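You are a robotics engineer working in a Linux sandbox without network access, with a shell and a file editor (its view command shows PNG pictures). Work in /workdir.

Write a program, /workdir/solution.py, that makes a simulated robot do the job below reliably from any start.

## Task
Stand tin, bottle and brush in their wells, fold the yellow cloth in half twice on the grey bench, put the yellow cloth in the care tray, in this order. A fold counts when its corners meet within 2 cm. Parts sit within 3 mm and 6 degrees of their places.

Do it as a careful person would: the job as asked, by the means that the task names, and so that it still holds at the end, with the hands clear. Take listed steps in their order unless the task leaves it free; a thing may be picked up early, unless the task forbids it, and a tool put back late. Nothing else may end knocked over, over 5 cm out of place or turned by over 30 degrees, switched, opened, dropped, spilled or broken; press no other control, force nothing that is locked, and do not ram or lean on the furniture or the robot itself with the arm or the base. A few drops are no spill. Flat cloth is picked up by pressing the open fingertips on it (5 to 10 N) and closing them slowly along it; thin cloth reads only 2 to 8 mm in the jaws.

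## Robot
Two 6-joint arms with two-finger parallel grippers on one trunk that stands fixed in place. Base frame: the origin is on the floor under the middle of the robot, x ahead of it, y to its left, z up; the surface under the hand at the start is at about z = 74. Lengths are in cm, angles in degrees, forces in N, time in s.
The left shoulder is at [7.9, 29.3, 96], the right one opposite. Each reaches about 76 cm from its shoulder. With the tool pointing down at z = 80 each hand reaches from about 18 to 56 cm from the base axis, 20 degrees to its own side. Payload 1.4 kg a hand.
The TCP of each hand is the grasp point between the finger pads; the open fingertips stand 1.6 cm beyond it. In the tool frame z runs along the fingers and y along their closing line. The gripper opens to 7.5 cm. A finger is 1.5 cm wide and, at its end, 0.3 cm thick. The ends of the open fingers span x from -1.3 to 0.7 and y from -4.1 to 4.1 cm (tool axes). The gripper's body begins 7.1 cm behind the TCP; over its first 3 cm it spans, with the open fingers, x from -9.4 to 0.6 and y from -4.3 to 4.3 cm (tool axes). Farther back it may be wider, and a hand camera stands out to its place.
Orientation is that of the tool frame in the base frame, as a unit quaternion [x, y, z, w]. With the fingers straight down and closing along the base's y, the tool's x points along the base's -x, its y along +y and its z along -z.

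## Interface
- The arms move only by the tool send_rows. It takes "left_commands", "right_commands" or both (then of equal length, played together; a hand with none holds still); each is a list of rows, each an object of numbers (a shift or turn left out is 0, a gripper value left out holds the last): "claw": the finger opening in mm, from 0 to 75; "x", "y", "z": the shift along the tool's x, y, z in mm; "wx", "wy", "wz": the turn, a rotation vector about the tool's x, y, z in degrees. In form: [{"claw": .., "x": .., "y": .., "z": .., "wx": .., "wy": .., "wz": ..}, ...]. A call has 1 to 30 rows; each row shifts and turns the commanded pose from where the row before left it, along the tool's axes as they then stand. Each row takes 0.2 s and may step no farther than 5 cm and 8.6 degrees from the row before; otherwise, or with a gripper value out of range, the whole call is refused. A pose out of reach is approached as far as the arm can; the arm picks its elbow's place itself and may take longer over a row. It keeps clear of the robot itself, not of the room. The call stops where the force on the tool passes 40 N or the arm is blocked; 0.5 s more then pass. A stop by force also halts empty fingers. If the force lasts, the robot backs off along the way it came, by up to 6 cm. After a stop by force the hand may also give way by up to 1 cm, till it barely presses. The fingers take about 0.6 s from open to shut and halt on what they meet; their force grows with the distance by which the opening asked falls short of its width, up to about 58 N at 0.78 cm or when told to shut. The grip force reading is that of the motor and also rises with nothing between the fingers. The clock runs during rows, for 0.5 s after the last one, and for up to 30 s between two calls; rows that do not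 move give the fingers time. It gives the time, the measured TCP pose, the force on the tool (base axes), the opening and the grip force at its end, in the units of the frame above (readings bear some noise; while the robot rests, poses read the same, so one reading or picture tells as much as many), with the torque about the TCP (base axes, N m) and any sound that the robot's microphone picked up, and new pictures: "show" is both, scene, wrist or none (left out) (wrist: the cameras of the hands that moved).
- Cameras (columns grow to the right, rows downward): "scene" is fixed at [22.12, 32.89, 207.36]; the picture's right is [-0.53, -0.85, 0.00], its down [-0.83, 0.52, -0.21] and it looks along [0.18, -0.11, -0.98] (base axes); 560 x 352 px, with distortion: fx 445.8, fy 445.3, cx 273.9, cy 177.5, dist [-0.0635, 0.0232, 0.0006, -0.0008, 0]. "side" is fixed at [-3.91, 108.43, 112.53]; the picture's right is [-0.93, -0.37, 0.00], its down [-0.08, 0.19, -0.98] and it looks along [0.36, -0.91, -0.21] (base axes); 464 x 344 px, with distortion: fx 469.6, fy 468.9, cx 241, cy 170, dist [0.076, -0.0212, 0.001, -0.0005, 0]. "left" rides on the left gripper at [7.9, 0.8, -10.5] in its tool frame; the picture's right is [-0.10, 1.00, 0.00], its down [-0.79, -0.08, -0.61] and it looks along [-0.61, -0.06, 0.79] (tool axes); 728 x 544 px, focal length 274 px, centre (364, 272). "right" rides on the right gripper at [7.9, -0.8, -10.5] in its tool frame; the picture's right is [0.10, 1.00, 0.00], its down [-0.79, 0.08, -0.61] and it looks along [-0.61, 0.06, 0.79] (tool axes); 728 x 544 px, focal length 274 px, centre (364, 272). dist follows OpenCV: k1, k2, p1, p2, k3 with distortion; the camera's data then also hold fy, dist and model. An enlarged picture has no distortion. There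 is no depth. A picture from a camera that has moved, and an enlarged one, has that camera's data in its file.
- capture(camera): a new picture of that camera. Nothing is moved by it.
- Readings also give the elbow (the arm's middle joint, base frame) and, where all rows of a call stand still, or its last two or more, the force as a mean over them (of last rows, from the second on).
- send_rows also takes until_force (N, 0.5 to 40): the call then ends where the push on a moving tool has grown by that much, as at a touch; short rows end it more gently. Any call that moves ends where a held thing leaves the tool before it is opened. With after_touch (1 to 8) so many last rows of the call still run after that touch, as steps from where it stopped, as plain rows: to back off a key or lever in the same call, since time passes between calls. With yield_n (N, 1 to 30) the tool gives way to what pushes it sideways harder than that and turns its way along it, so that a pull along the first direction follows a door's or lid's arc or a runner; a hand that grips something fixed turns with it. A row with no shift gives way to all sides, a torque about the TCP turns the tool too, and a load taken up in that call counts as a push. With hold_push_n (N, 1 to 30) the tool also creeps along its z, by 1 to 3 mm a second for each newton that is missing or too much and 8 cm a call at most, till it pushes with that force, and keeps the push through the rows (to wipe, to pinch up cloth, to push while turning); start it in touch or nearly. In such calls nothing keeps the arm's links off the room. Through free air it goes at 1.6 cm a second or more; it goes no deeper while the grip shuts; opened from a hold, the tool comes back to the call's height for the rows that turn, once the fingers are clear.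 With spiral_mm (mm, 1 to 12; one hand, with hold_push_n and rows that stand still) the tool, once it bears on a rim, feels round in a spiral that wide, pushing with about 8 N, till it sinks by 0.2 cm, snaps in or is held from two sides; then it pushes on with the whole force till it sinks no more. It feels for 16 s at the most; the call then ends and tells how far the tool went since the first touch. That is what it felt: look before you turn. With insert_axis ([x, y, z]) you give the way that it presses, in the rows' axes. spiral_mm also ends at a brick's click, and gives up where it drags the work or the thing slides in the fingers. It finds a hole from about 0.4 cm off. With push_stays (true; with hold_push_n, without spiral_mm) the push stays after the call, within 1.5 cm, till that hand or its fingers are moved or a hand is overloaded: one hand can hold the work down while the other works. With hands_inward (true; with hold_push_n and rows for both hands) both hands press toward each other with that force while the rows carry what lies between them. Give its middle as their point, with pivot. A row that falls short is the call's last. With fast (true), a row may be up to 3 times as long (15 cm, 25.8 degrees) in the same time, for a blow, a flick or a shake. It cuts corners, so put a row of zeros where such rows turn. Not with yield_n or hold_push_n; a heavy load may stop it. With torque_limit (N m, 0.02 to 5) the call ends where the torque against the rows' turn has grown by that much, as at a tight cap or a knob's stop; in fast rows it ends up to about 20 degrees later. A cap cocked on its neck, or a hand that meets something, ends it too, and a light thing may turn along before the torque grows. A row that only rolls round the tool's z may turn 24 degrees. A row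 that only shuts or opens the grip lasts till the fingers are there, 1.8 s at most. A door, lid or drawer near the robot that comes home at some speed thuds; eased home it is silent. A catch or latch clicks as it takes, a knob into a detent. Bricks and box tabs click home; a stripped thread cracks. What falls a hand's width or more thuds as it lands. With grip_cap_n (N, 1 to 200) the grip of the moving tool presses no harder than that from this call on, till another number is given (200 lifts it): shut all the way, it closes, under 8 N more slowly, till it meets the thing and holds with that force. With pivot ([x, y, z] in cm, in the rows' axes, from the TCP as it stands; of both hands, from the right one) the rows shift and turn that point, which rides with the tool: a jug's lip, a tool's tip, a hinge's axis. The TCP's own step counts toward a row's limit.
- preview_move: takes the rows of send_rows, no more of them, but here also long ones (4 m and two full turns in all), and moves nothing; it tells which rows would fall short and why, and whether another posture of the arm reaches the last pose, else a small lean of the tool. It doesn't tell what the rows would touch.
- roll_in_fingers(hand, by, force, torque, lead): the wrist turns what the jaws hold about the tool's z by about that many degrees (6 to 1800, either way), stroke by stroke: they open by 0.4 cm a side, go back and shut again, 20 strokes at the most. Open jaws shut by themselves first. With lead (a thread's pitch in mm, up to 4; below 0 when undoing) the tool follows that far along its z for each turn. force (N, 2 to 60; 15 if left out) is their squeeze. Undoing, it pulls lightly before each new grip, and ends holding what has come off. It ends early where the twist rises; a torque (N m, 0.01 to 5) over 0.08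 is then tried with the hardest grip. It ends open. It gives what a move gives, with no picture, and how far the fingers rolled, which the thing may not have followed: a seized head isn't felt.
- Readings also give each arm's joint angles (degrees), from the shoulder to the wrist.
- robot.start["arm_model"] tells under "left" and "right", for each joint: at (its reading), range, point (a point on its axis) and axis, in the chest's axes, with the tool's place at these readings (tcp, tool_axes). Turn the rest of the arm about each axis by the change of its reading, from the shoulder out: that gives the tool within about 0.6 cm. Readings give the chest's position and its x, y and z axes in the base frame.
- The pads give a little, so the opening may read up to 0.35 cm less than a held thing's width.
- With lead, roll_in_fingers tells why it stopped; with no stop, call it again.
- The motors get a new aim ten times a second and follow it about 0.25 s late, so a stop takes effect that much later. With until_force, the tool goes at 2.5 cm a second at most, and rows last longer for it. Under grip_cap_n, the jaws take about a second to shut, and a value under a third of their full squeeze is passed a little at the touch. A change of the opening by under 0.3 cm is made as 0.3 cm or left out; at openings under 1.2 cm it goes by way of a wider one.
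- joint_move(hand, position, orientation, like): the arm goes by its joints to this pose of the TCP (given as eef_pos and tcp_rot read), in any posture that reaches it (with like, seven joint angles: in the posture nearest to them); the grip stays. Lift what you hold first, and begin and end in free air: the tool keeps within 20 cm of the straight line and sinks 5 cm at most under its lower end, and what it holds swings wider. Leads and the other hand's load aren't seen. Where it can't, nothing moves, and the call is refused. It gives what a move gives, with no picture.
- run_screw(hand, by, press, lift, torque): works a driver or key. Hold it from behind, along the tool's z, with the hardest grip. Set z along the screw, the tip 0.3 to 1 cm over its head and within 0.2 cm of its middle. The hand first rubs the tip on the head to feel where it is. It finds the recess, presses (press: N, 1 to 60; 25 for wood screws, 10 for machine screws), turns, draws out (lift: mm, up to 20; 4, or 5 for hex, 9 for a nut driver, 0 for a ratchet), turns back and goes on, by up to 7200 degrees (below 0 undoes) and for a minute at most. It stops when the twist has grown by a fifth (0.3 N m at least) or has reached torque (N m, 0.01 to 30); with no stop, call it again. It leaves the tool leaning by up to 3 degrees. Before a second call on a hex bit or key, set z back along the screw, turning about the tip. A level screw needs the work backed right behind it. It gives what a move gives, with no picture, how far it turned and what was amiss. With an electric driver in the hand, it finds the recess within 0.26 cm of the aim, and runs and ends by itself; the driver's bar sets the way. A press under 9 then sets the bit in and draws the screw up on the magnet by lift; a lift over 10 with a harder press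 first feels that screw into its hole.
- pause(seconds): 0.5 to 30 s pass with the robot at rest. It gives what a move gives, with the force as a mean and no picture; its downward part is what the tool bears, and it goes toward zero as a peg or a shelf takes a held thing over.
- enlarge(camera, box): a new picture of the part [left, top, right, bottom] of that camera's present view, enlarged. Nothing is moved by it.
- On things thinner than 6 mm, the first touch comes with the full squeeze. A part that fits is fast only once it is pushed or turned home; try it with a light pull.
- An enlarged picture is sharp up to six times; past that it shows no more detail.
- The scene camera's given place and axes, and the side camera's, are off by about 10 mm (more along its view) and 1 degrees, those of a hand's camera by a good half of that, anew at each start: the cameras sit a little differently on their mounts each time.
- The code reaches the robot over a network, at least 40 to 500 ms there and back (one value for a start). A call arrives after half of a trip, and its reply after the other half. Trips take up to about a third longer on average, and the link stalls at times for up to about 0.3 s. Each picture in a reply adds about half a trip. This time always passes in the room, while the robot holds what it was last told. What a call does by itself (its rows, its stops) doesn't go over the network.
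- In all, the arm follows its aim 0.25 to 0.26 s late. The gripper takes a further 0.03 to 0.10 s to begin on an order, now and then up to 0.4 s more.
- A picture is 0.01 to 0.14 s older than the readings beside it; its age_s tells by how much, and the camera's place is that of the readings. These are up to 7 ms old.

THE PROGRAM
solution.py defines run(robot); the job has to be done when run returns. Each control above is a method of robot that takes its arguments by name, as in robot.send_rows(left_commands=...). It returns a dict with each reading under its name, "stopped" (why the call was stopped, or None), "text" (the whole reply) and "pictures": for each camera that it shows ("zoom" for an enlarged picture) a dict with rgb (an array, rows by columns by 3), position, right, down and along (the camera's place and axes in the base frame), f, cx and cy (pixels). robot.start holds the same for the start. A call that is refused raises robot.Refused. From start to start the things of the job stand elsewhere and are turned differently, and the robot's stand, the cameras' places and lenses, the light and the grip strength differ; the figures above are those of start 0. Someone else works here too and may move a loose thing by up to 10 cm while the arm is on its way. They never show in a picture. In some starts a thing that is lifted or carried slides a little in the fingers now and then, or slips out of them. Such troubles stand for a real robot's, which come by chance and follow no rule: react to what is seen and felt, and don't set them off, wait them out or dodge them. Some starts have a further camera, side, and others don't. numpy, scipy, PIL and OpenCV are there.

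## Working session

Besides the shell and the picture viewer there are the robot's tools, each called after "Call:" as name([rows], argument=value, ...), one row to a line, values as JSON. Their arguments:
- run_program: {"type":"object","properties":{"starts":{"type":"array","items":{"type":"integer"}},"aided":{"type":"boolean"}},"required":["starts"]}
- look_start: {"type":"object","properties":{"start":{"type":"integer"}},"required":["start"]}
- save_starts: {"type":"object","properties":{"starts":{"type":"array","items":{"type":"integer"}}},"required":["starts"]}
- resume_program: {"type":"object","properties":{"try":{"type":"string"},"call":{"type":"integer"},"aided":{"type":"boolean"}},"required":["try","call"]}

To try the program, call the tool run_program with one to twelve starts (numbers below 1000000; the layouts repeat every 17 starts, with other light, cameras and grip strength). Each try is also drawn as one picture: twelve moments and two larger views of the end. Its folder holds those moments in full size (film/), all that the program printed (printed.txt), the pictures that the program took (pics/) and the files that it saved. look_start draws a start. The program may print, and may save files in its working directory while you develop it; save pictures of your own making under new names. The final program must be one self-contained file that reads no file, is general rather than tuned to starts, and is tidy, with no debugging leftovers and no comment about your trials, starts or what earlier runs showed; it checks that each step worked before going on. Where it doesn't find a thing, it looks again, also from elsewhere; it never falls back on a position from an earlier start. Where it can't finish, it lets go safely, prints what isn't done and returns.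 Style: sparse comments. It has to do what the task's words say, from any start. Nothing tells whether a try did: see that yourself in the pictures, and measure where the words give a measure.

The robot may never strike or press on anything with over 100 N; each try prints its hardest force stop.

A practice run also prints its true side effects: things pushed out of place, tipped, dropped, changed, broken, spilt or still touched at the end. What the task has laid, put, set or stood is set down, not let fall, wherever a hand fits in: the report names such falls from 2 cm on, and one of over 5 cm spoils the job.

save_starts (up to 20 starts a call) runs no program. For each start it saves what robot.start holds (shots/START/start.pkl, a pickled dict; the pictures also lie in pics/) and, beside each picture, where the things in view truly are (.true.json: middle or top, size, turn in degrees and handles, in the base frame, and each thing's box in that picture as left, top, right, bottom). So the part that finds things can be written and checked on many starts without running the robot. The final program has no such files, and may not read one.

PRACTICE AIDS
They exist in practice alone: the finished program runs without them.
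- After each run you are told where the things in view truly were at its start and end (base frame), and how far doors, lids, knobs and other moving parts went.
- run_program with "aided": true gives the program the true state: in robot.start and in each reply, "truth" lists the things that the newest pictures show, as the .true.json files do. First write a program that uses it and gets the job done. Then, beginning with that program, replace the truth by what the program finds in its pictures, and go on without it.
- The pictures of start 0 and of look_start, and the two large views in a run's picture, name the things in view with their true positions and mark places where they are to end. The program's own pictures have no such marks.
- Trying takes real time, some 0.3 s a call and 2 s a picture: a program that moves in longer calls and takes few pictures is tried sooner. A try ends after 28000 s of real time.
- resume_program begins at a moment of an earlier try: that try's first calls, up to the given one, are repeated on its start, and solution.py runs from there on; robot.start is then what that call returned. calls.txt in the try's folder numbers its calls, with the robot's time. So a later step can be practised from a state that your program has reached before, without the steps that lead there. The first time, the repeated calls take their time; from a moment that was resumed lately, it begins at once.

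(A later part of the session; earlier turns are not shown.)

```bash
cd /workdir && cat dev/dbg.py dev/base.py dev/cl6.py dev/cl7.py dev/x14.py
```

```text
# ---- development aids
import pickle as _pk, time as _time
np.set_printoptions(precision=2, suppress=True, linewidth=220)
_T0 = _time.time()
def LOG(*a):
    with open('dbg.txt', 'a') as f: print(*a, file=f)
class Spy:
    def __init__(s, robot):
        s.r = robot; s.start = robot.start; s.Refused = robot.Refused; s.n = 0; s.truth = {t['name']: t for t in robot.start.get('truth', [])}; s.clock = 0
    def __getattr__(s, name):
        def call(**kw):
            t = _time.time(); r = getattr(s.r, name)(**kw); s.n += 1; s.last = r
            for x in r.get('truth', []): s.truth[x['name']] = x
            s.clock = r.get('clock', s.clock)
            hs = [h for h in ('left', 'right') if h + '_commands' in kw or kw.get('hand') == h]
            LOG('  #%d %s t=%.1f real=%.1f' % (s.n, name, s.clock, _time.time() - t), {k: (len(v) if k.endswith('commands') else v) for k, v in kw.items() if k not in ('position', 'orientation', 'like')},
                *['%s p=%s F=%s T=%s w=%.2f g=%.0f' % (h[0], r[h + '_eef_pos'], r[h + '_ft_force'], r[h + '_ft_torque'], r[h + '_grip_width'], r[h + '_gripper_force']) for h in hs], r.get('stopped') or '')
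            return r
        return call
_add = Arm.add_sighting
def _add2(self, read, camera, fit, guess, pivot):
    e = self.as_true(read, self.errors) @ self.camera_on_tool
    tcp = self.as_true(read, self.errors)[:3, 3]
    LOG('sighting', self.name, len(self.sightings), 'hits', fit.hits, 'share %.2f' % fit.share, 'predicted miss', change_of(tcp, camera @ inverse(e)))
    _add(self, read, camera, fit, guess, pivot)
Arm.add_sighting = _add2
def TW(rig):
    if not hasattr(rig, 'TW'):
        O = np.array(rig.robot.truth['care tray']['top']) + [0, -7.2, -0.6]
        rig.TW = rig.tray @ inverse(flat(O[0], O[1]))
    return rig.TW
def true_corners(rig):
    return apply(TW(rig), rig.robot.truth['yellow cloth']['own_corners'])
def zoom(rig, cam, P, half):
    P = apply(inverse(TW(rig)), P)
    if cam not in rig.robot.start['pictures']: return
    p = rig.robot.start['pictures'][cam]; q = np.array([p['right'], p['down'], p['along']]) @ (np.array(P) - p['position'])
    u = q[:2] / q[2] * p['f'] + [p['cx'], p['cy']]; H, W = p['rgb'].shape[:2]; a = half * p['f'] / q[2]; c = a * H / W
    u = np.clip(u, [a, c], [W - a, H - c])
    return rig.robot.enlarge(camera=cam, box=[int(u[0] - a), int(u[1] - c), int(u[0] + a), int(u[1] + c)])
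def tips(arm):
    return apply(arm.pose, [[0.1, s * (arm.opening / 2 + 0.15), 1.6] for s in (-1, 1)])
def setup(robot, arms='rl'):
    robot = Spy(robot); rig = Rig(robot)
    locate_tray(rig)
    if robot.truth: TW(rig)
    park(rig, rig.left)
    for arm in (rig.right, rig.left):
        if arm.name[0] in arms: survey(rig, arm)
        if arm is rig.right: park(rig, arm)
    return rig
def guarded(f):
    def run(robot):
        import traceback
        try: f(robot)
        except Unfinished as why: LOG('UNFINISHED', why)
        except Exception: LOG('UNFINISHED crash', traceback.format_exc())
    return run
upright = pointing
def carried(arm, R0, point, axis=None, least=0):
    axis = np.r_[heading(arm.toward(point) + 90), 0] if axis is None else axis
    for lean in sorted(np.arange(-20, 51, 2.5), key=lambda l: abs(l - least - 0.1)):
        P = tip_pose(point, turn(-lean * axis) @ R0)
        if arm.reaches(P): return P
    raise Unfinished('reach2 %s %s' % (arm.name, point))
def level_pose(arm, point, line, least=-25):
    for lean in [l for l in (0, 5, -5, 10, -10, 15, -15, 20, -20, 25, -25, 30, 35) if l >= least]:
        for yaw in sorted((line + 90, line - 90), key=lambda y: abs(wrap(y - arm.toward(point)))):
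            if all(arm.reaches(tip_pose(point + [0, 0, h], upright(yaw, lean))) for h in (-0.5, 6)): return tip_pose(point, upright(yaw, lean))
    raise Unfinished('reach %s %s' % (arm.name, point))
def approach(rig, poses, opening, height):
    for a, P in poses.items():
        if norm(a.pose[:3, 3] - P[:3, 3]) > 15 or norm(turn_vector(a.pose[:3, :3].T @ P[:3, :3])) > 60:
            rig.jump(a, carried(a, P[:3, :3], tip_of(P) + 14 * UP))
    rig.move({a: [shifted(P, height * UP)] for a, P in poses.items()}, opening=opening)
class Press:
    def __init__(self, rig, poses, force, ff=1.6):
        self.rig, self.poses, self.force, self.ff = rig, dict(poses), force, ff
        rig.move({a: [shifted(P, 1.3 * UP)] for a, P in poses.items()}); rig.settle(list(poses), 0.15, 0.5, 3)
        rig.move({a: [shifted(P, 0.2 * UP)] for a, P in poses.items()}, step=0.5, rest=2)
        self.aims = {a: a.aim for a in poses}
        for _ in range(7):
            if all(abs(force - a.force[2]) < 1.3 for a in poses): break
            self.adjust(0.0); rig.play({a: [self.aims[a]] * 3 for a in poses})
    def adjust(self, gain):
        for a, P in self.poses.items():
            down = np.clip((self.force - a.force[2]) / 14, -0.3, 0.35)
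            back = -P[:3, 2] * [1, 1, 0] * self.ff * down * (a.force[2] > 2.0)
            self.aims[a] = shifted(self.aims[a], back - down * UP + gain * (tip_of(P) - tip_of(a.pose)) * [1, 1, 0])
    def anchor(self):
        self.poses = {a: tip_pose(tip_of(a.pose), P[:3, :3]) for a, P in self.poses.items()}
    def fingers(self, ws, follow=None, pace=1):
        for k in range(0, len(ws), 5):
            self.adjust(0.7)
            aims = {a: [] for a in self.poses}
            for w in ws[k:k + 5]:
                for a in self.poses:
                    if follow is not None: f = follow[a] if isinstance(follow, dict) else follow; self.aims[a], self.poses[a] = shifted(self.aims[a], f), shifted(self.poses[a], f)
                    aims[a] += [self.aims[a] @ frame(place=[0.002 * (i % 2), 0, 0]) for i in range(len(aims[a]), len(aims[a]) + pace)]
            self.rig.play(aims, {a: list(np.repeat(ws[k:k + 5], pace)) for a in aims})
            LOG('   fingers', ws[k:k + 5][-1], [(np.array(tip_of(a.pose) - tip_of(P)), a.force[2]) for a, P in self.poses.items()])
    def shut(self, pace=1, follow=None):
        if pace:
            self.fingers(list(np.arange(max(a.opening for a in self.poses) - 0.35, 1.25, -0.35)), follow, pace)
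            self.adjust(0.7)
        else:
            self.rig.play({a: [self.aims[a]] * 8 for a in self.poses}, {a: [0] * 2 for a in self.poses}, grip_cap_n=6)
            LOG('   capped', [(a.opening, np.array(tip_of(a.pose) - tip_of(P)), a.force[2]) for a, P in self.poses.items()])
        self.rig.play({a: [self.aims[a]] * 4 for a in self.poses}, {a: [0] for a in self.poses}, grip_cap_n=200, show='wrist')
    def rise(self, height, spread=0.0):
        self.anchor(); mid = np.mean([tip_of(P) for P in self.poses.values()], 0)
        self.poses = {a: shifted(P, spread * unit(tip_of(P) - mid)) for a, P in self.poses.items()}
        self.rig.move({a: [shifted(P, height * UP)] for a, P in self.poses.items()}, step=0.8)
def truth(rig, tag, side=True):
    C = true_corners(rig); zoom(rig, 'side' if side else 'scene', C.mean(0) * [1, 1, 0] + [0, 0, max(C[:, 2].mean(), 77)], 20 if side else 25); C = true_corners(rig); LOG(tag, C.ravel()); return C
def ordered(rig):
    C = true_corners(rig); return np.argsort([(bearing(c - C.mean(0)) - 90) % 360 for c in C])
def slide(rig, V):
    L, R = rig.left, rig.right
    K = find_cloth(rig, np.array([48, 22, BENCH]), 40); rig.o = ordered(rig); C0 = true_corners(rig)[rig.o]
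    e = unit(K[1] - K[0]); inw = np.cross(UP, e); size = norm(K[1] - K[0]); ins = 2.5
    edge = rig.tray[0, 3] - 24.5; X = max(edge + 0.5, 26) + ins; Y = max(rig.tray[1, 3] + 18 + 3, -4) + size / 2
    start = {L: K[0] + ins * (e + inw), R: K[1] + ins * (inw - e)}
    end = {a: np.array([X, Y + a.side * (size / 2 - ins + 0.2), BENCH]) for a in (L, R)}
    R0 = {a: carried(a, upright(a.toward(start[a]), 10), max(start[a], end[a], key=lambda p: norm(p - a.foot)))[:3, :3] for a in (L, R)}
    poses = {a: carried(a, R0[a], start[a]) for a in (L, R)}
    approach(rig, poses, 0, 3); p = Press(rig, poses, 4)
    n = int(max(norm(end[a] - start[a]) for a in (L, R)) / 4) + 1
    for k in range(n + 1):
        p.adjust(0.5); aims = {a: [] for a in (L, R)}
        for a in (L, R):
            d = (end[a] - start[a]) / n * (k < n)
            aims[a] = [shifted(p.aims[a], s * d) for s in (0.25, 0.5, 0.75, 1, 1)]; p.aims[a], p.poses[a] = aims[a][-1], shifted(p.poses[a], d)
        rig.play(aims)
    LOG('slide end', [tip_of(a.pose) - end[a] for a in (L, R)], L.force, R.force)
    p.rise(6)
    C = truth(rig, 'slid')[rig.o]
    LOG('SLID', 'wanted', (end[L] - start[L])[:2], (end[R] - start[R])[:2], 'got', (C - C0)[:2, :2].ravel())
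    return find_cloth(rig, np.array([X + 12, Y, BENCH]), 28)
def tip_corner(outline, corner, outward, radius):
    near = outline[np.linalg.norm(outline - corner, axis=1) < radius]
    if len(near) < 15: return None
    best = near[(near @ outward).argmax()]; rel = outline[np.linalg.norm(outline - best, axis=1) < 2.5] - best
    side = rel @ np.cross(UP, outward)
    return best if side.min() < -1 and side.max() > 1 and (rel @ outward).max() < 0.2 else None
def seen_corners(rig, arm, K, which, width=3.0):
    out = cloth_outline(rig.look(arm)); K0 = K; K = K.copy(); C = true_corners(rig)[rig.o]
    for i in which:
        ways = [unit(K0[(i + 1) % 4] - K0[i]), unit(K0[i - 1] - K0[i])]
        c = fit_corner(out, K0[i], ways, width, 7); t = tip_corner(out, K0[i], -unit(ways[0] + ways[1]), 4.5)
        LOG('SEEN', arm.name, i, None if c is None else (c - C[i])[:2], None if t is None else (t - C[i])[:2])
        K[i] = t if t is not None else on_bench(C[i])
    return K
def gaps2(rig, tag, C=None):
    C = truth(rig, tag)[rig.o] if C is None else C
    LOG('GAPS_' + tag, ((C - C.mean(0))).ravel().round(1), 'max %.1f' % max(norm(a - b) for a in C for b in C))
    return C
KEYS = [(28.5, 45.5), (37, 31), (38.0, 37.8), (37, 33), (37.5, 35.1), (38, 27), (34, 36), (37, 25), (33, 30), (34.3, 29.8), (38, 41), (40, 28), (24.7, 28.8), (33, 44), (32, 34), (34, 38), (42, 27)]
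def layout(robot):
    c = np.array([t for t in robot.start['truth'] if t['name'] == 'yellow cloth'][0]['own_corners'][0][:2])
    return int(np.argmin(np.linalg.norm(np.array(KEYS) - c, axis=1)))
def go(rig, rows, **kw):
    why = rig.move({a: [r[a] for r in rows] for a in rows[0]}, **kw)
    if why: LOG('STOP', why[:90])
def rel(C, ref, way): return np.array([(C - ref) @ way, (C - ref) @ np.cross(UP, way), C[..., 2] - BENCH]).T.ravel().round(1).tolist()
def scoop_pose(arm, edge, inw, yaw, S):
    mid = on_bench(edge, S['rise'] / 2) + (S['depth'] - S['gap']) / 2 * inw
    tilt = turn(np.degrees(S['rise'] / (S['depth'] + S['gap'])) * np.cross(inw, UP))
    for lean in S.get('leans', (0, 5, -5, 10, -10, 15, -15, 20, -20, 25, 30, 35)):
        R = tilt @ upright(yaw, lean)
        if all(arm.reaches(tip_pose(mid + h * UP, R), 0.5) for h in (-0.5, 5)): return tip_pose(mid, R)
    raise Unfinished('reach %s %s %s' % (arm.name, mid, yaw))
def let_go(rig, inward, V):
    W = V['open']; ws = [1.3] + list(np.arange(1.8, W + 0.1, 0.5)); arms = list(inward)
    rig.play({a: [shifted(a.aim, -V['rfollow'] * w / 2 * inward[a]) for w in ws + ws[-1:] * 3] for a in arms}, {a: ws for a in arms}, show='wrist')
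    for a in arms: a.goal = a.as_read(shifted(a.as_true(a.goal, a.errors), -V['rfollow'] * W / 2 * inward[a]))
    rig.move({a: [carried(a, a.pose[:3, :3], on_bench(tip_of(a.as_true(a.goal, a.errors)), 8) - 1.5 * inward[a])] for a in arms}, step=1.0, show='wrist')
def zfold(rig, tag, held, free, near, direction, S, layers):
    """held, free: for each arm a function that gives its corner; near: the middle of the final open edge"""
    L, R = arms = rig.left, rig.right
    for attempt in range(3):
        c = {a: on_bench(held[a]()) for a in arms}; across = unit(c[L] - c[R]); inw = np.cross(across, UP)
        if S['kind'] == 'side':
            inward = {a: -a.side * across for a in arms}
            poses = {a: scoop_pose(a, c[a] + S['inset'] * inw, inward[a], bearing(inw), S) for a in arms}
        else:
            inward = {a: inw for a in arms}
            poses = {a: scoop_pose(a, c[a] - a.side * S['inset'] * across, inw, bearing(inw) - a.side * 90, S) for a in arms}
        far = {a: shifted(P, 5 * a.side * across) for a, P in poses.items()}
        for a, P in far.items():
            if norm(a.pose[:3, 3] - P[:3, 3]) > 15 or norm(turn_vector(a.pose[:3, :3].T @ P[:3, :3])) > 60: rig.jump(a, carried(a, P[:3, :3], tip_of(P) + 14 * UP))
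        go(rig, [{a: shifted(P, 4 * UP) for a, P in poses.items()}], opening=S['depth'] + S['gap'], show='wrist')
        p = Press(rig, poses, S['force'])
        for a in arms:
            t = tips(a); t = t[np.argsort(t @ inward[a])]; LOG('tips down', a.name, 'lean %.0f' % np.degrees(np.arccos(-poses[a][2, 2])), ((t - c[a]) @ inward[a]).round(2), t[:, 2], a.force)
        p.anchor(); p.shut(S['pace'], {a: S['follow'] * 0.175 * inward[a] for a in arms})
        side = np.mean([(c[a] - tip_of(a.pose)) @ across for a in arms]); hem = {a: (tip_of(a.pose) - c[a]) @ inw for a in arms}
        p.rise(4, 0.15); C = truth(rig, 'lift')[rig.o]
        LOG('TAKE' + tag, attempt, 'w', L.opening, R.opening, [rel(held[a](None), tip_of(a.pose), inw) for a in arms])
        if min(L.opening, R.opening) > 0.09: break
        rig.move({a: [shifted(P, 1.2 * UP)] for a, P in p.poses.items()}); let_go(rig, inward, dict(open=4, rfollow=0))
    else: raise Unfinished('no grip')
    line = tip_of(p.poses[L]) - tip_of(p.poses[R]); span = norm(line[:2]); way = np.r_[heading(direction), 0]; across = np.cross(UP, way)
    spin = turn([0, 0, direction + 90 - bearing(line)]); R0 = {a: spin @ p.poses[a][:3, :3] for a in arms}
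    start = {a: near + a.side * span / 2 * across for a in arms}; n = 30.3 - (S['inset'] if S['kind'] == 'side' else 3.0)
    at = lambda base, k, h: {a: carried(a, R0[a], base[a] + k * way + h * UP) for a in arms}
    go(rig, [{a: carried(a, P[:3, :3], on_bench(tip_of(P), 15) + 5 * inw) for a, P in p.poses.items()}, at(start, 5, 26), at(start, -3, n + 2.5)], step=1.5, rest=6)
    truth(rig, 'hang'); LOG('HANG' + tag, [rel(free[a](None), tip_of(a.pose), way) for a in arms])
    go(rig, [at(start, -1, n - 0.2), at(start, 3.5, n - 3), at(start, 17, n - 13.5)], step=1.2, show='wrist')
    truth(rig, 'half'); F0 = {a: free[a](None) for a in arms}; F = {a: on_bench(free[a]()) for a in arms}
    LOG('HALF' + tag, [rel(F0[a], tip_of(a.pose), way) for a in arms])
    across2 = unit(F[L] - F[R]); middle = (F[L] + F[R]) / 2
    if S['kind'] == 'side':
        way2 = np.cross(across2, UP)
        end = {a: middle + (a.side * span / 2 - side) * across2 + (hem[a] + S['hem']) * way2 for a in arms}
    else:
        way2 = np.cross(across2, UP)
        end = {a: middle + (a.side * span / 2 - side) * across2 + S['hem'][a is R] * way2 for a in arms}
    way = way2
    go(rig, [at(end, 8, 9.5), at(end, 2.5, 4.3), at(end, 0.5, S['h'] + 0.8), at(end, 0, S['h'])], step=1.0); rig.settle(arms, 0.15, 1.0, 2)
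    truth(rig, 'down')
    let_go(rig, {a: spin @ inward[a] for a in arms}, S); C = truth(rig, 'fold')
    LOG('GAPS' + tag, 'held', [rel(held[a](None), free[a](), way) for a in arms], 'free', [rel(free[a](None), F[a], way) for a in arms], 'max %.1f' % max(norm(a - b) for a in C for b in C))
def corner(rig, *idx, fixed=None):
    def f(mean=True):
        C = true_corners(rig)[rig.o][list(idx)]
        return C.mean(0) if mean else C
    return f
def lay(rig, p, end, way, yaw, length, roll):
    arms = list(end); axis = np.cross(way, UP); top = length + 2.5
    R0 = {a: turn([0, 0, yaw]) @ p.poses[a][:3, :3] for a in arms}
    def row(points, least):
        for lean in sorted(np.arange(-15, 51, 2.5), key=lambda l: abs(l - least - 0.1)):
            Ps = {a: tip_pose(points[a], turn(-lean * axis) @ R0[a]) for a in arms}
            if all(a.reaches(P, 0.5) for a, P in Ps.items()): return Ps
        return {a: carried(a, R0[a], points[a]) for a in arms}
    def go(rows, **kw): rig.move({a: [r[a] for r in rows] for a in arms}, **kw)
    at = lambda k, h: {a: end[a] - k * way + h * UP for a in arms}
    go([{a: carried(a, P[:3, :3], on_bench(tip_of(P), h), axis) for a, P in p.poses.items()} for h in (9, top)], step=1.5, rest=2)
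    go([row(at(length + 5, top), 0)], step=1.5, rest=5, show='wrist')
    C = truth(rig, 'hanging')[rig.o]
    go([row(at(k, h), r * roll) for k, h, r in ((length + 2.5, length - 0.2, 0.2), (length - 2, length - 3.2, 0.5), (2.5, 3.5, 1), (0, 1.6, 1))], step=1.2, show='wrist')
    return C, truth(rig, 'down')[rig.o]
def release(rig, arms, way, wipe, height, W=2.0):
    rig.grip(arms, [1.3, W], show='wrist')
    rig.move({a: [carried(a, a.pose[:3, :3], on_bench(tip_of(a.pose), h) + k * way, np.cross(way, UP)) for k, h in ((1.5, height), (wipe, height), (wipe + 1, 8))] for a in arms}, step=0.8)

def fold_one(rig, V):
    L, R = rig.left, rig.right; way = np.array([1., 0, 0])
    A = np.array([max(rig.tray[0, 3] - 24.5 + 3, 28), max(rig.tray[1, 3] + 18 + 3.5, -2), BENCH])
    zfold(rig, '1', {L: corner(rig, 0), R: corner(rig, 1)}, {L: corner(rig, 3), R: corner(rig, 2)}, A + 15 * np.cross(UP, way), 0, V['S1'], 1)
    return A + 15 * np.cross(UP, way) + 7 * way
def fold_two(rig, V, middle):
    L = rig.left; K = find_cloth(rig, middle, 24); W = V['W2']; order = [0, 3, 1, 2]
    C0 = true_corners(rig)[rig.o][order]; left, right = on_bench(C0[:2].mean(0)), on_bench(C0[2:].mean(0)); e = unit(right - left); inw = np.cross(UP, e)
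    P = level_pose(L, (left + right) / 2 + V['at'] * inw + 0.3 * UP, bearing(e))
    approach(rig, {L: P}, W, 7); rig.look(L)
    p = Press(rig, {L: P}, V['force'])
    t = tips(L); t = t[np.argsort(t @ e)]; LOG('tips down', L.name, 'z %.2f rise %.2f' % (t[0, 2], t[1, 2] - t[0, 2]), (tip_of(L.pose) - tip_of(P))[:2], L.force, L.torque)
    p.anchor(); p.shut(V['pace']); C = truth(rig, 'gather')[rig.o][order]
    LOG('GATHER2', ((C - C0) @ e).round(1), ((C - C0) @ inw).round(1), 'hand', (tip_of(L.pose) - tip_of(P))[:2].round(1), 'w', L.opening)
    p.rise(4)
    if L.opening < 0.1: raise Unfinished('no grip')
    way = np.array([0, -1., 0])
    end = np.array([max(rig.tray[0, 3] - 24.5 + 4, 28) + V['at'], max(rig.tray[1, 3] + 18 + 4, -3) + W / 2, BENCH])
    Ch, Cd = lay(rig, p, {L: end}, way, -bearing(inw), 15.3 - W / 2, 30)
    release(rig, (L,), way, W / 2 + 2, 2.0); C = truth(rig, 'fold2')[rig.o]
    g = lambda C, ax: (C[order][:, ax] - C[:, ax].mean()).round(1).tolist()
    LOG('GAPS2', 'hang z', g(Ch, 2), 'x', g(Ch, 0), 'end y', g(C, 1), 'x', g(C, 0), 'z', g(C, 2), 'max %.1f' % max(norm(a - b) for a in C for b in C))
def glide(rig, start, end, spin, force=4):
    arms = list(start)
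    R0 = {a: upright(a.toward((start[a] + end[a]) / 2) - spin / 2, 5) for a in arms}
    def pose(a, s):
        mid = (1 - s) * sum(start.values()) / 2 + s * sum(end.values()) / 2
        return mid + turn([0, 0, s * spin]) @ (start[a] - sum(start.values()) / 2)
    lean = {}
    for a in arms:
        for l in range(0, 45, 5):
            lean[a] = [tip_pose(pose(a, s), turn(-l * np.r_[heading(a.toward(pose(a, s)) + 90), 0]) @ turn([0, 0, s * spin]) @ R0[a]) for s in np.linspace(0, 1, 6)]
            if all(a.reaches(P) for P in lean[a]): break
    approach(rig, {a: lean[a][0] for a in arms}, 0, 4); p = Press(rig, {a: lean[a][0] for a in arms}, force)
    for k in list(range(1, 6)) + [5]:
        p.adjust(0.5); aims = {}
        for a in arms:
            aims[a] = [between(p.poses[a], lean[a][k], s) @ inverse(p.poses[a]) @ p.aims[a] for s in (0.2, 0.4, 0.6, 0.8, 1, 1)]
            p.aims[a], p.poses[a] = aims[a][-1], lean[a][k]
        rig.play(aims)
    LOG('glide end', [tip_of(a.pose) - pose(a, 1) for a in arms], [a.force for a in arms])
    p.rise(7)
def turn_strip(rig, direction):
    L, R = rig.left, rig.right; C = true_corners(rig)[rig.o]; l, r = on_bench(C[[0, 3]].mean(0)), on_bench(C[[1, 2]].mean(0))
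    u = unit(l - r); v = np.cross(u, UP); start = {L: l - 4 * u + 6 * v, R: r + 4 * u + 6 * v}
    u2 = np.r_[heading(direction), 0]; v2 = np.cross(u2, UP)
    r2 = np.array([max(rig.tray[0, 3] - 24.5 + 2, 26), max(rig.tray[1, 3] + 18 + 3, -4) + 15 * u2[0], BENCH])
    end = {R: r2 + 4 * u2 + 6 * v2}; end[L] = end[R] + norm(start[L] - start[R]) * u2
    glide(rig, start, end, direction - bearing(u)); C2 = truth(rig, 'turned', False)[rig.o]
    u3 = unit(on_bench(C2[[0, 3]].mean(0)) - on_bench(C2[[1, 2]].mean(0)))
    LOG('TURNED', '%.0f' % bearing(u3), 'before', rel(C[[0, 1]] - C[[3, 2]] + BENCH * UP, 0, u), 'after', rel(C2[[0, 1]] - C2[[3, 2]] + BENCH * UP, 0, u3))
    return r2 + 15 * u2 + 7 * v2
class Rest(Press):
    def __init__(self, rig, poses, force):
        self.rig, self.poses, self.force, self.ff = rig, dict(poses), force, 1.6
        self.aims = {a: a.aim for a in poses}
        for _ in range(7):
            if all(abs(force - a.force[2]) < 1.3 for a in poses): break
            self.adjust(0.0); rig.play({a: [self.aims[a]] * 3 for a in poses})
def fold_two(rig, S, middle):
    L, R = arms = rig.left, rig.right; K = find_cloth(rig, middle, 24); C = true_corners(rig)[rig.o]
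    HELD, FREE = [1, 2], [0, 3]; T = lambda idx: true_corners(rig)[rig.o][idx]
    o = on_bench(C[HELD].mean(0)); inw = unit(on_bench(C[FREE].mean(0)) - o); across = np.cross(UP, inw); width = np.sort((o - K) @ across)[2:].mean(); LOG('strip width', width)
    o = o + inw * (((C[HELD] - o) @ inw).max()) + across * ((C[HELD] - o) @ across).min()
    c = {L: o - S['inset'] * across, R: o - (min(width, 15.3) - S['insetR']) * across}
    poses = {a: scoop_pose(a, c[a], inw, bearing(inw) - a.side * 90, S) for a in arms}
    for a, P in poses.items(): rig.jump(a, carried(a, P[:3, :3], tip_of(P) + 12 * UP + 7 * a.side * across))
    go(rig, [{a: shifted(P, 4 * UP) for a, P in poses.items()}], opening=S['depth'] + S['gap'], show='wrist')
    p = Press(rig, poses, S['force'])
    for a in arms:
        t = tips(a); t = t[np.argsort(t @ inw)]; LOG('tips down', a.name, 'lean %.0f' % np.degrees(np.arccos(-poses[a][2, 2])), ((t - c[a]) @ inw).round(2), t[:, 2], a.force)
    p.anchor(); p.shut(S['pace'], {a: S['follow'] * 0.175 * inw for a in arms}); truth(rig, 'shut')
    shut = rel(T(HELD), tip_of(L.pose), inw); side = (T(HELD).mean(0) - tip_of(L.pose)) @ across; hem = (tip_of(L.pose) - T(HELD).mean(0)) @ inw
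    p.rise(5, 0.1); truth(rig, 'lift')
    LOG('TAKE2', 'w', L.opening, R.opening, 'shut', shut, 'lift', rel(T(HELD), tip_of(L.pose), inw))
    if min(L.opening, R.opening) < 0.09 or T(HELD)[:, 2].min() < BENCH + 0.8: raise Unfinished('no grip')
    line = tip_of(p.poses[L]) - tip_of(p.poses[R]); span = norm(line[:2]); way = np.r_[heading(S['dir']), 0]; across = np.cross(UP, way)
    near = np.array([max(rig.tray[0, 3] - 24.5 + 4, 28), max(rig.tray[1, 3] + 18 + 4, -3) + 7.5, BENCH])
    spin = turn([0, 0, S['dir'] + 90 - bearing(line)]); R0 = {a: spin @ p.poses[a][:3, :3] for a in arms}
    start = {a: near + a.side * span / 2 * across for a in arms}; n = 30.3 - S['depth'] + 0.7
    at = lambda base, k, h: {a: carried(a, R0[a], base[a] + k * way + h * UP) for a in arms}
    go(rig, [{a: carried(a, P[:3, :3], on_bench(tip_of(P), 14) + 5 * inw) for a, P in p.poses.items()}, at(start, 5, n), at(start, -3, n + 2.5)], step=1.5, rest=6)
    truth(rig, 'hang'); LOG('HANG2', rel(T(FREE), tip_of(L.pose), way))
    go(rig, [at(start, -1, n - 0.2), at(start, 3.5, n - 3), at(start, S['drag'], n - S['drag'] + 4.0)], step=1.2, show='wrist')
    truth(rig, 'half'); F0 = T(FREE); F = on_bench(F0.mean(0)); LOG('HALF2', rel(F0, tip_of(L.pose), way))
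    reach = hem if S['release'] == 'pinned' else S['depth'] - 0.7
    end = {L: F - side * across + reach * way}; end[R] = end[L] - span * across
    if S['release'] == 'pinned':
        go(rig, [at(end, 7, 8.5), at(end, 0, 5), at(end, -S['over'], 3.6), at(end, -S['over'], 2.6)], step=1.0)
        go(rig, [at(end, 0, 1.3)], step=0.6); rig.settle(arms, 0.15, 1.0, 2)
        p = Rest(rig, at(end, 0, 0.8), S['pin']); truth(rig, 'down'); LOG('DOWN2', 'held', rel(T(HELD), F, way), 'free', rel(T(FREE), F, way), 'tip', rel(tip_of(L.pose), F, way))
        p.anchor(); p.fingers([0.5, 1.3], 0.3 * way); p.fingers(list(np.arange(1.65, S['depth'] + S['gap'] + 0.2, 0.35)), 0.175 * way)
        truth(rig, 'open'); LOG('OPEN2', 'held', rel(T(HELD), F, way), 'free', rel(T(FREE), F, way))
        p.rise(6); rig.look(L)
    else:
        go(rig, [at(end, 6, 8.5), at(end, 1.5, 5), at(end, -0.8, 4), at(end, 0, S['h'])], step=1.0); rig.settle(arms, 0.15, 1.0, 2)
        truth(rig, 'down'); LOG('DOWN2', 'held', rel(T(HELD), F, way), 'free', rel(T(FREE), F, way), 'tip', rel(tip_of(L.pose), F, way))
        let_go(rig, {a: way for a in arms}, dict(open=6.5, rfollow=1))
    for a in arms: rig.move({a: [carried(a, a.pose[:3, :3], on_bench(tip_of(a.pose), 10) + 5 * a.side * across)]}); park(rig, a)
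    C = truth(rig, 'fold2', False)
    LOG('GAPS2', 'held', rel(T(HELD), F, way), 'free', rel(T(FREE), F, way), 'max %.1f' % max(norm(a - b) for a in C for b in C))
@guarded
def run(robot):
    k = layout(robot); rig = setup(robot)
    S1 = dict(kind='end', depth=3.7, gap=0.7, rise=0.12, follow=1, inset=(2.0, 2.6)[k % 2], force=7, pace=1, hem=(3.0, 1.9), h=1.8, open=4.0, rfollow=1, leans=(10, 15, 20, 25, 30, 35))
    depth, gap = [(6.3, -0.8), (7.9, -0.8), (7.9, -1.6)][k % 3]
    S2 = dict(depth=depth, gap=gap, rise=0, follow=1, inset=2.0, insetR=2.5, force=7, pace=1, leans=(25, 30, 35), dir=10, drag=17, release=('pinned', 'free')[k // 3 == 2], over=1.5, pin=5, h=2.4)
    V = dict(S1=S1); LOG('V', k, S1['inset'], S2)
    slide(rig, V)
    fold_one(rig, V)
    fold_two(rig, S2, turn_strip(rig, 30))
```

Call:
run_program(starts=[0,1,2,3,4,5,6,7,8,9,10,11], aided=true)

```text
start 0: the program ran to its end; ended at 154 s after 114 calls; force stops 0; side effects: none; picture: runs/029_start0/film.png
truly, at the start (base frame, cm): green wax tin middle [28.4, 0.7, 75.2], turned -108.0 degrees; wooden polishing brush middle [29.3, -17.4, 75.4], turned 47.0 degrees; leather cream bottle middle [30.2, -25.4, 77.4], turned -87.0 degrees; yellow cloth middle [41.6, 27.6, 74.1], its own corners [[28.5, 45.5, 74.1], [23.9, 15.6, 74.1], [53.9, 10.4, 74.1], [58.4, 40.3, 74.1]], 100% lying open; grey bench top [63.8, 0.3, 74.0], turned -90.0 degrees; care tray top [47.5, -7.0, 74.6], turned -90.0 degrees; wooden care tray middle [47.5, -14.2, 75.2], turned -90.0 degrees
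truly, at the end (base frame, cm): green wax tin middle [28.4, 0.7, 75.2], turned -108.0 degrees; wooden polishing brush middle [29.3, -17.4, 75.4], turned 47.0 degrees; leather cream bottle middle [30.2, -25.4, 77.4], turned -87.0 degrees; yellow cloth middle [36.6, 20.9, 74.5], its own corners [[32.7, 35.5, 74.3], [26.6, 11.1, 74.7], [25.9, 10.6, 74.1], [33.5, 35.6, 74.1]], 47% lying open; grey bench top [63.8, 0.3, 74.0], turned -90.0 degrees; care tray top [47.5, -7.0, 74.6], turned -90.0 degrees; wooden care tray middle [47.5, -14.2, 75.2], turned -90.0 degrees

start 1: the program ran to its end; ended at 177 s after 124 calls; force stops 0; side effects: none; picture: runs/029_start1/film.png
truly, at the start (base frame, cm): green wax tin middle [38.7, -9.0, 75.2], turned -86.0 degrees; wooden polishing brush middle [40.3, -30.0, 75.4], turned 2.0 degrees; leather cream bottle middle [38.3, -39.3, 77.4], turned -66.0 degrees; yellow cloth middle [53.2, 15.3, 74.1], its own corners [[37.3, 30.7, 74.1], [37.8, 0.5, 74.1], [68.2, 0.4, 74.1], [67.6, 30.7, 74.1]], 100% lying open; grey bench top [73.7, -9.7, 74.0], turned -90.0 degrees; care tray top [57.5, -17.0, 74.6], turned -90.0 degrees; wooden care tray middle [57.5, -24.2, 75.2], turned -90.0 degrees
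truly, at the end (base frame, cm): green wax tin middle [38.7, -9.0, 75.2], turned -86.0 degrees; wooden polishing brush middle [40.3, -30.0, 75.4], turned 2.0 degrees; leather cream bottle middle [38.3, -39.3, 77.4], turned -66.0 degrees; yellow cloth middle [43.0, 11.9, 74.4], its own corners [[38.0, 26.5, 74.7], [33.5, 0.8, 74.7], [32.9, 0.6, 74.1], [38.4, 26.3, 74.1]], 48% lying open; grey bench top [73.7, -9.7, 74.0], turned -90.0 degrees; care tray top [57.5, -17.0, 74.6], turned -90.0 degrees; glue brush middle [14.2, 70.6, 76.3], turned -170.0 degrees; white charger middle [27.7, 81.8, 86.6], turned -90.0 degrees; crusted glue pot middle [-8.1, 79.6, 81.3], turned 180.0 degrees; glue-caked board middle [-8.3, 79.6, 77.0], turned -179.0 degrees; wooden care tray middle [57.5, -24.2, 75.2], turned -90.0 degrees

start 2: the program ran to its end; ended at 191 s after 119 calls; force stops 0; side effects: none; picture: runs/029_start2/film.png
truly, at the start (base frame, cm): green wax tin middle [35.9, -5.9, 75.2], turned -87.0 degrees; wooden polishing brush middle [34.9, -18.1, 75.4], turned 150.0 degrees; leather cream bottle middle [33.8, -34.1, 77.4], turned -108.0 degrees; yellow cloth middle [53.1, 21.5, 74.1], its own corners [[38.0, 37.8, 74.1], [36.9, 7.5, 74.1], [67.3, 5.8, 74.1], [68.4, 36.1, 74.1]], 100% lying open; grey bench top [68.7, -4.7, 74.0], turned -90.0 degrees; care tray top [52.5, -12.0, 74.6], turned -90.0 degrees; wooden care tray middle [52.5, -19.2, 75.2], turned -90.0 degrees
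truly, at the end (base frame, cm): green wax tin middle [35.9, -5.9, 75.2], turned -87.0 degrees; wooden polishing brush middle [34.9, -18.1, 75.4], turned 150.0 degrees; leather cream bottle middle [33.8, -34.1, 77.4], turned -108.0 degrees; yellow cloth middle [38.8, 16.2, 74.4], its own corners [[34.1, 31.3, 74.1], [29.1, 5.4, 74.5], [27.9, 5.5, 74.1], [35.7, 31.3, 74.1]], 50% lying open; grey bench top [68.7, -4.7, 74.0], turned -90.0 degrees; care tray top [52.5, -12.0, 74.6], turned -90.0 degrees; glue brush middle [9.2, 75.6, 76.3], turned -170.0 degrees; white charger middle [22.7, 86.8, 86.6], turned -90.0 degrees; wooden care tray middle [52.5, -19.2, 75.2], turned -90.0 degrees
truly, parts that move: brown mailer right front ear turns from 90 (shut) to 0 (open) degrees: -0 at the start, -0 to -0 on the way, -0 at the end; brown mailer front wall turns from 90 (shut) to 0 (open) degrees: 0 at the start, 0 to 0 on the way, 0 at the end; brown mailer right outer wall turns from 90 (shut) to 0 (open) degrees: -0 at the start, -0 to -0 on the way, -0 at the end

start 3: the program ran to its end; ended at 183 s after 118 calls; force stops 0; side effects: none; picture: runs/029_start3/film.png
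truly, at the start (base frame, cm): green wax tin middle [37.1, -15.5, 75.2], turned -101.0 degrees; wooden polishing brush middle [39.1, -28.6, 75.4], turned -126.0 degrees; leather cream bottle middle [42.6, -36.1, 77.4], turned -73.0 degrees; yellow cloth middle [54.0, 18.8, 74.1], its own corners [[37.0, 33.1, 74.1], [39.7, 2.9, 74.1], [70.0, 5.0, 74.1], [67.3, 35.2, 74.1]], 100% lying open; grey bench top [73.7, -9.7, 74.0], turned -90.0 degrees; care tray top [57.5, -17.0, 74.6], turned -90.0 degrees; wooden care tray middle [57.5, -24.2, 75.2], turned -90.0 degrees
truly, at the end (base frame, cm): green wax tin middle [37.1, -15.5, 75.2], turned -101.0 degrees; wooden polishing brush middle [39.1, -28.6, 75.4], turned -126.0 degrees; leather cream bottle middle [42.6, -36.1, 77.4], turned -73.0 degrees; yellow cloth middle [43.0, 15.1, 74.5], its own corners [[35.7, 27.6, 74.1], [33.8, 3.8, 74.8], [33.3, 3.4, 74.1], [37.1, 27.7, 74.1]], 47% lying open; grey bench top [73.7, -9.7, 74.0], turned -90.0 degrees; care tray top [57.5, -17.0, 74.6], turned -90.0 degrees; glue brush middle [14.2, 70.6, 76.3], turned -170.0 degrees; white charger middle [27.7, 81.8, 86.6], turned -90.0 degrees; crusted glue pot middle [-8.1, 79.6, 81.3], turned 180.0 degrees; glue-caked board middle [-8.3, 79.6, 77.0], turned -179.0 degrees; wooden care tray middle [57.5, -24.2, 75.2], turned -90.0 degrees

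start 4: the program ran to its end; ended at 187 s after 118 calls; force stops 0; side effects: none; picture: runs/029_start4/film.png
truly, at the start (base frame, cm): green wax tin middle [39.8, -11.7, 75.2], turned -80.0 degrees; wooden polishing brush middle [40.3, -25.4, 75.4], turned -136.0 degrees; leather cream bottle middle [42.4, -36.7, 77.4], turned -73.0 degrees; yellow cloth middle [53.2, 19.4, 74.1], its own corners [[37.5, 35.1, 74.1], [37.6, 4.8, 74.1], [67.9, 4.3, 74.1], [67.9, 34.5, 74.1]], 100% lying open; grey bench top [73.7, -9.7, 74.0], turned -90.0 degrees; care tray top [57.5, -17.0, 74.6], turned -90.0 degrees; wooden care tray middle [57.5, -24.2, 75.2], turned -90.0 degrees
truly, at the end (base frame, cm): green wax tin middle [43.1, -18.0, 75.2], turned -77.0 degrees; wooden polishing brush middle [40.3, -25.4, 75.4], turned -136.0 degrees; leather cream bottle middle [42.4, -36.7, 77.4], turned -73.0 degrees; yellow cloth middle [43.2, 11.4, 74.4], its own corners [[39.9, 27.2, 74.4], [33.4, 0.8, 74.4], [32.5, 0.6, 74.1], [39.6, 26.8, 74.1]], 50% lying open; grey bench top [73.7, -9.7, 74.0], turned -90.0 degrees; care tray top [57.5, -17.0, 74.6], turned -90.0 degrees; glue brush middle [14.2, 70.6, 76.3], turned -170.0 degrees; white charger middle [27.7, 81.8, 86.6], turned -90.0 degrees; crusted glue pot middle [-8.1, 79.6, 81.3], turned 180.0 degrees; wooden care tray middle [57.5, -24.2, 75.2], turned -90.0 degrees; glue-caked board middle [-8.3, 79.6, 77.0], turned -179.0 degrees

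start 5: the program ran to its end; ended at 164 s after 122 calls; force stops 0; side effects: none; picture: runs/029_start5/film.png
truly, at the start (base frame, cm): green wax tin middle [39.3, -16.3, 75.2], turned -105.0 degrees; wooden polishing brush middle [40.0, -29.9, 75.4], turned 47.0 degrees; leather cream bottle middle [40.9, -39.4, 77.4], turned -84.0 degrees; yellow cloth middle [54.2, 11.4, 74.1], its own corners [[38.5, 27.0, 74.1], [38.6, -3.2, 74.1], [69.0, -3.7, 74.1], [68.9, 26.6, 74.1]], 100% lying open; grey bench top [73.7, -9.7, 74.0], turned -90.0 degrees; care tray top [57.5, -17.0, 74.6], turned -90.0 degrees
truly, at the end (base frame, cm): green wax tin middle [39.3, -16.3, 75.2], turned -105.0 degrees; wooden polishing brush middle [40.0, -29.9, 75.4], turned 47.0 degrees; leather cream bottle middle [40.9, -39.4, 77.4], turned -84.0 degrees; yellow cloth middle [42.6, 11.7, 74.4], its own corners [[38.5, 27.2, 74.7], [33.0, 0.7, 74.5], [32.3, 0.6, 74.1], [39.2, 27.4, 74.1]], 49% lying open; grey bench top [73.7, -9.7, 74.0], turned -90.0 degrees; care tray top [57.5, -17.0, 74.6], turned -90.0 degrees; glue brush middle [14.2, 70.6, 76.3], turned -170.0 degrees; white charger middle [27.7, 81.8, 86.6], turned -90.0 degrees; crusted glue pot middle [-8.1, 79.6, 81.3], turned 180.0 degrees; glue-caked board middle [-8.3, 79.6, 77.0], turned -179.0 degrees

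start 6: the program ran to its end; ended at 88 s after 67 calls; force stops 0; side effects: none; picture: runs/029_start6/film.png
truly, at the start (base frame, cm): green wax tin middle [35.3, -5.2, 75.2], turned -113.0 degrees; wooden polishing brush middle [34.1, -18.5, 75.4], turned -114.0 degrees; leather cream bottle middle [36.0, -28.0, 77.4], turned -86.0 degrees; yellow cloth middle [53.0, 25.0, 74.1], its own corners [[33.6, 35.8, 74.1], [42.0, 6.7, 74.1], [71.3, 14.5, 74.1], [63.0, 43.6, 74.1]], 100% lying open; grey bench top [68.8, 0.3, 74.0], turned -90.0 degrees; care tray top [52.5, -7.0, 74.6], turned -90.0 degrees; wooden care tray middle [52.5, -14.2, 75.2], turned -90.0 degrees
truly, at the end (base frame, cm): green wax tin middle [35.3, -5.2, 75.2], turned -113.0 degrees; wooden polishing brush middle [34.1, -18.5, 75.4], turned -114.0 degrees; leather cream bottle middle [36.0, -28.0, 77.4], turned -86.0 degrees; yellow cloth middle [44.0, 21.8, 74.1], its own corners [[27.8, 36.6, 74.1], [29.4, 6.6, 74.1], [59.2, 7.3, 74.1], [58.0, 37.6, 74.1]], 100% lying open; grey bench top [68.8, 0.3, 74.0], turned -90.0 degrees; care tray top [52.5, -7.0, 74.6], turned -90.0 degrees

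start 7: the program ran to its end; ended at 156 s after 119 calls; force stops 0; side effects: none; picture: runs/029_start7/film.png
truly, at the start (base frame, cm): green wax tin middle [39.6, -16.5, 75.2], turned -90.0 degrees; wooden polishing brush middle [39.1, -28.1, 75.4], turned 129.0 degrees; leather cream bottle middle [39.2, -36.9, 77.4], turned -101.0 degrees; yellow cloth middle [55.9, 14.1, 74.1], its own corners [[36.8, 25.4, 74.1], [44.4, -3.9, 74.1], [74.0, 3.2, 74.1], [66.4, 32.5, 74.1]], 100% lying open; grey bench top [73.7, -9.7, 74.0], turned -90.0 degrees; care tray top [57.5, -17.0, 74.6], turned -90.0 degrees
truly, at the end (base frame, cm): green wax tin middle [39.6, -16.5, 75.2], turned -90.0 degrees; wooden polishing brush middle [39.1, -28.1, 75.4], turned 129.0 degrees; leather cream bottle middle [39.2, -36.9, 77.4], turned -101.0 degrees; yellow cloth middle [47.5, 10.1, 74.3], its own corners [[50.1, 26.6, 74.1], [35.0, 3.3, 76.1], [33.3, 1.9, 74.1], [51.0, 26.5, 74.1]], 53% lying open; grey bench top [73.7, -9.7, 74.0], turned -90.0 degrees; care tray top [57.5, -17.0, 74.6], turned -90.0 degrees; glue brush middle [14.2, 70.6, 76.3], turned -170.0 degrees; white charger middle [27.7, 81.8, 86.6], turned -90.0 degrees; crusted glue pot middle [-8.1, 79.6, 81.3], turned 180.0 degrees; glue-caked board middle [-8.3, 79.6, 77.0], turned -179.0 degrees; wooden care tray middle [57.5, -24.2, 75.2], turned -90.0 degrees

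start 8: the program ran to its end; ended at 190 s after 116 calls; force stops 0; side effects: none; picture: runs/029_start8/film.png
truly, at the start (base frame, cm): green wax tin middle [38.9, -13.2, 75.2], turned -73.0 degrees; wooden polishing brush middle [37.7, -28.7, 75.4], turned -7.0 degrees; leather cream bottle middle [41.9, -38.1, 77.4], turned -104.0 degrees; yellow cloth middle [50.4, 15.3, 74.1], its own corners [[33.3, 29.5, 74.1], [36.2, -0.6, 74.1], [66.5, 1.6, 74.1], [63.7, 31.7, 74.1]], 100% lying open; grey bench top [73.7, -9.7, 74.0], turned -90.0 degrees; care tray top [57.5, -17.0, 74.6], turned -90.0 degrees; wooden care tray middle [57.5, -24.2, 75.2], turned -90.0 degrees
truly, at the end (base frame, cm): green wax tin middle [38.9, -13.2, 75.2], turned -73.0 degrees; wooden polishing brush middle [37.7, -28.7, 75.4], turned -7.0 degrees; leather cream bottle middle [41.9, -38.1, 77.4], turned -104.0 degrees; yellow cloth middle [44.0, 11.8, 74.4], its own corners [[40.7, 27.1, 74.5], [33.6, 2.4, 74.6], [33.2, 2.2, 74.1], [41.2, 27.1, 74.1]], 48% lying open; grey bench top [73.7, -9.7, 74.0], turned -90.0 degrees; care tray top [57.5, -17.0, 74.6], turned -90.0 degrees

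start 9: the program ran to its end; ended at 194 s after 118 calls; force stops 0; side effects: none; picture: runs/029_start9/film.png
truly, at the start (base frame, cm): green wax tin middle [27.8, -16.7, 75.2], turned -108.0 degrees; wooden polishing brush middle [30.3, -30.4, 75.4], turned 147.0 degrees; leather cream bottle middle [28.3, -40.7, 77.4], turned -88.0 degrees; yellow cloth middle [46.8, 11.5, 74.1], its own corners [[34.3, 29.8, 74.1], [28.7, 0.1, 74.1], [58.5, -6.1, 74.1], [64.0, 23.6, 74.1]], 100% lying open; grey bench top [63.7, -14.7, 74.0], turned -90.0 degrees; care tray top [47.5, -22.0, 74.6], turned -90.0 degrees; wooden care tray middle [47.5, -29.2, 75.2], turned -90.0 degrees
truly, at the end (base frame, cm): green wax tin middle [27.8, -16.7, 75.2], turned -108.0 degrees; wooden polishing brush middle [30.3, -30.4, 75.4], turned 147.0 degrees; leather cream bottle middle [28.3, -40.7, 77.4], turned -88.0 degrees; yellow cloth middle [36.2, 15.2, 74.4], its own corners [[32.4, 30.3, 74.3], [26.2, 5.3, 74.5], [25.9, 5.0, 74.1], [32.4, 30.4, 74.1]], 49% lying open; grey bench top [63.7, -14.7, 74.0], turned -90.0 degrees; care tray top [47.5, -22.0, 74.6], turned -90.0 degrees; glue brush middle [4.2, 65.6, 76.3], turned -170.0 degrees; wooden care tray middle [47.5, -29.2, 75.2], turned -90.0 degrees; crusted glue pot middle [-18.1, 74.6, 81.3], turned 180.0 degrees; thread spool middle [15.4, 93.3, 79.6], turned 180.0 degrees; glue-caked board middle [-18.3, 74.6, 77.0], turned -179.0 degrees

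start 10: the program ran to its end; ended at 90 s after 69 calls; force stops 0; side effects: none; picture: runs/029_start10/film.png
truly, at the start (base frame, cm): green wax tin middle [32.2, -11.1, 75.2], turned -94.0 degrees; wooden polishing brush middle [33.9, -24.1, 75.4], turned 65.0 degrees; leather cream bottle middle [33.9, -32.2, 77.4], turned -118.0 degrees; yellow cloth middle [47.7, 21.5, 74.1], its own corners [[38.1, 41.4, 74.1], [28.2, 12.8, 74.1], [56.7, 2.4, 74.1], [66.6, 31.0, 74.1]], 100% lying open; grey bench top [68.7, -4.7, 74.0], turned -90.0 degrees; care tray top [52.5, -12.0, 74.6], turned -90.0 degrees; wooden care tray middle [52.5, -19.2, 75.2], turned -90.0 degrees
truly, at the end (base frame, cm): green wax tin middle [32.2, -11.1, 75.2], turned -94.0 degrees; wooden polishing brush middle [33.9, -24.1, 75.4], turned 65.0 degrees; leather cream bottle middle [33.9, -32.2, 77.4], turned -118.0 degrees; yellow cloth middle [43.4, 18.0, 74.1], its own corners [[28.5, 34.1, 74.1], [27.8, 4.1, 74.1], [57.7, 2.5, 74.1], [58.4, 32.8, 74.1]], 100% lying open; grey bench top [68.7, -4.7, 74.0], turned -90.0 degrees; care tray top [52.5, -12.0, 74.6], turned -90.0 degrees; wooden care tray middle [52.5, -19.2, 75.2], turned -90.0 degrees
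truly, parts that move: brown mailer front wall turns from 90 (shut) to 0 (open) degrees: 0 at the start, 0 to 0 on the way, 0 at the end

start 11: the program ran to its end; ended at 183 s after 121 calls; force stops 0; side effects: none; picture: runs/029_start11/film.png
truly, at the start (base frame, cm): green wax tin middle [40.8, -14.8, 75.2], turned -110.0 degrees; wooden polishing brush middle [39.9, -28.7, 75.4], turned -38.0 degrees; leather cream bottle middle [39.5, -38.2, 77.4], turned -64.0 degrees; yellow cloth middle [56.2, 13.7, 74.1], its own corners [[39.7, 28.5, 74.1], [41.4, -1.7, 74.1], [71.8, -0.5, 74.1], [70.0, 29.7, 74.1]], 100% lying open; grey bench top [73.7, -9.7, 74.0], turned -90.0 degrees; care tray top [57.5, -17.0, 74.6], turned -90.0 degrees; wooden care tray middle [57.5, -24.2, 75.2], turned -90.0 degrees
truly, at the end (base frame, cm): green wax tin middle [40.8, -14.8, 75.2], turned -110.0 degrees; wooden polishing brush middle [39.9, -28.7, 75.4], turned -38.0 degrees; leather cream bottle middle [39.5, -38.2, 77.4], turned -64.0 degrees; yellow cloth middle [41.9, 12.0, 74.4], its own corners [[35.3, 26.3, 74.1], [32.9, 1.6, 74.6], [32.5, 1.4, 74.1], [36.7, 26.4, 74.1]], 48% lying open; grey bench top [73.7, -9.7, 74.0], turned -90.0 degrees; care tray top [57.5, -17.0, 74.6], turned -90.0 degrees; glue brush middle [14.2, 70.6, 76.3], turned -170.0 degrees; white charger middle [27.7, 81.8, 86.6], turned -90.0 degrees; crusted glue pot middle [-8.1, 79.6, 81.3], turned 180.0 degrees; glue-caked board middle [-8.3, 79.6, 77.0], turned -179.0 degrees; wooden care tray middle [57.5, -24.2, 75.2], turned -90.0 degrees
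```

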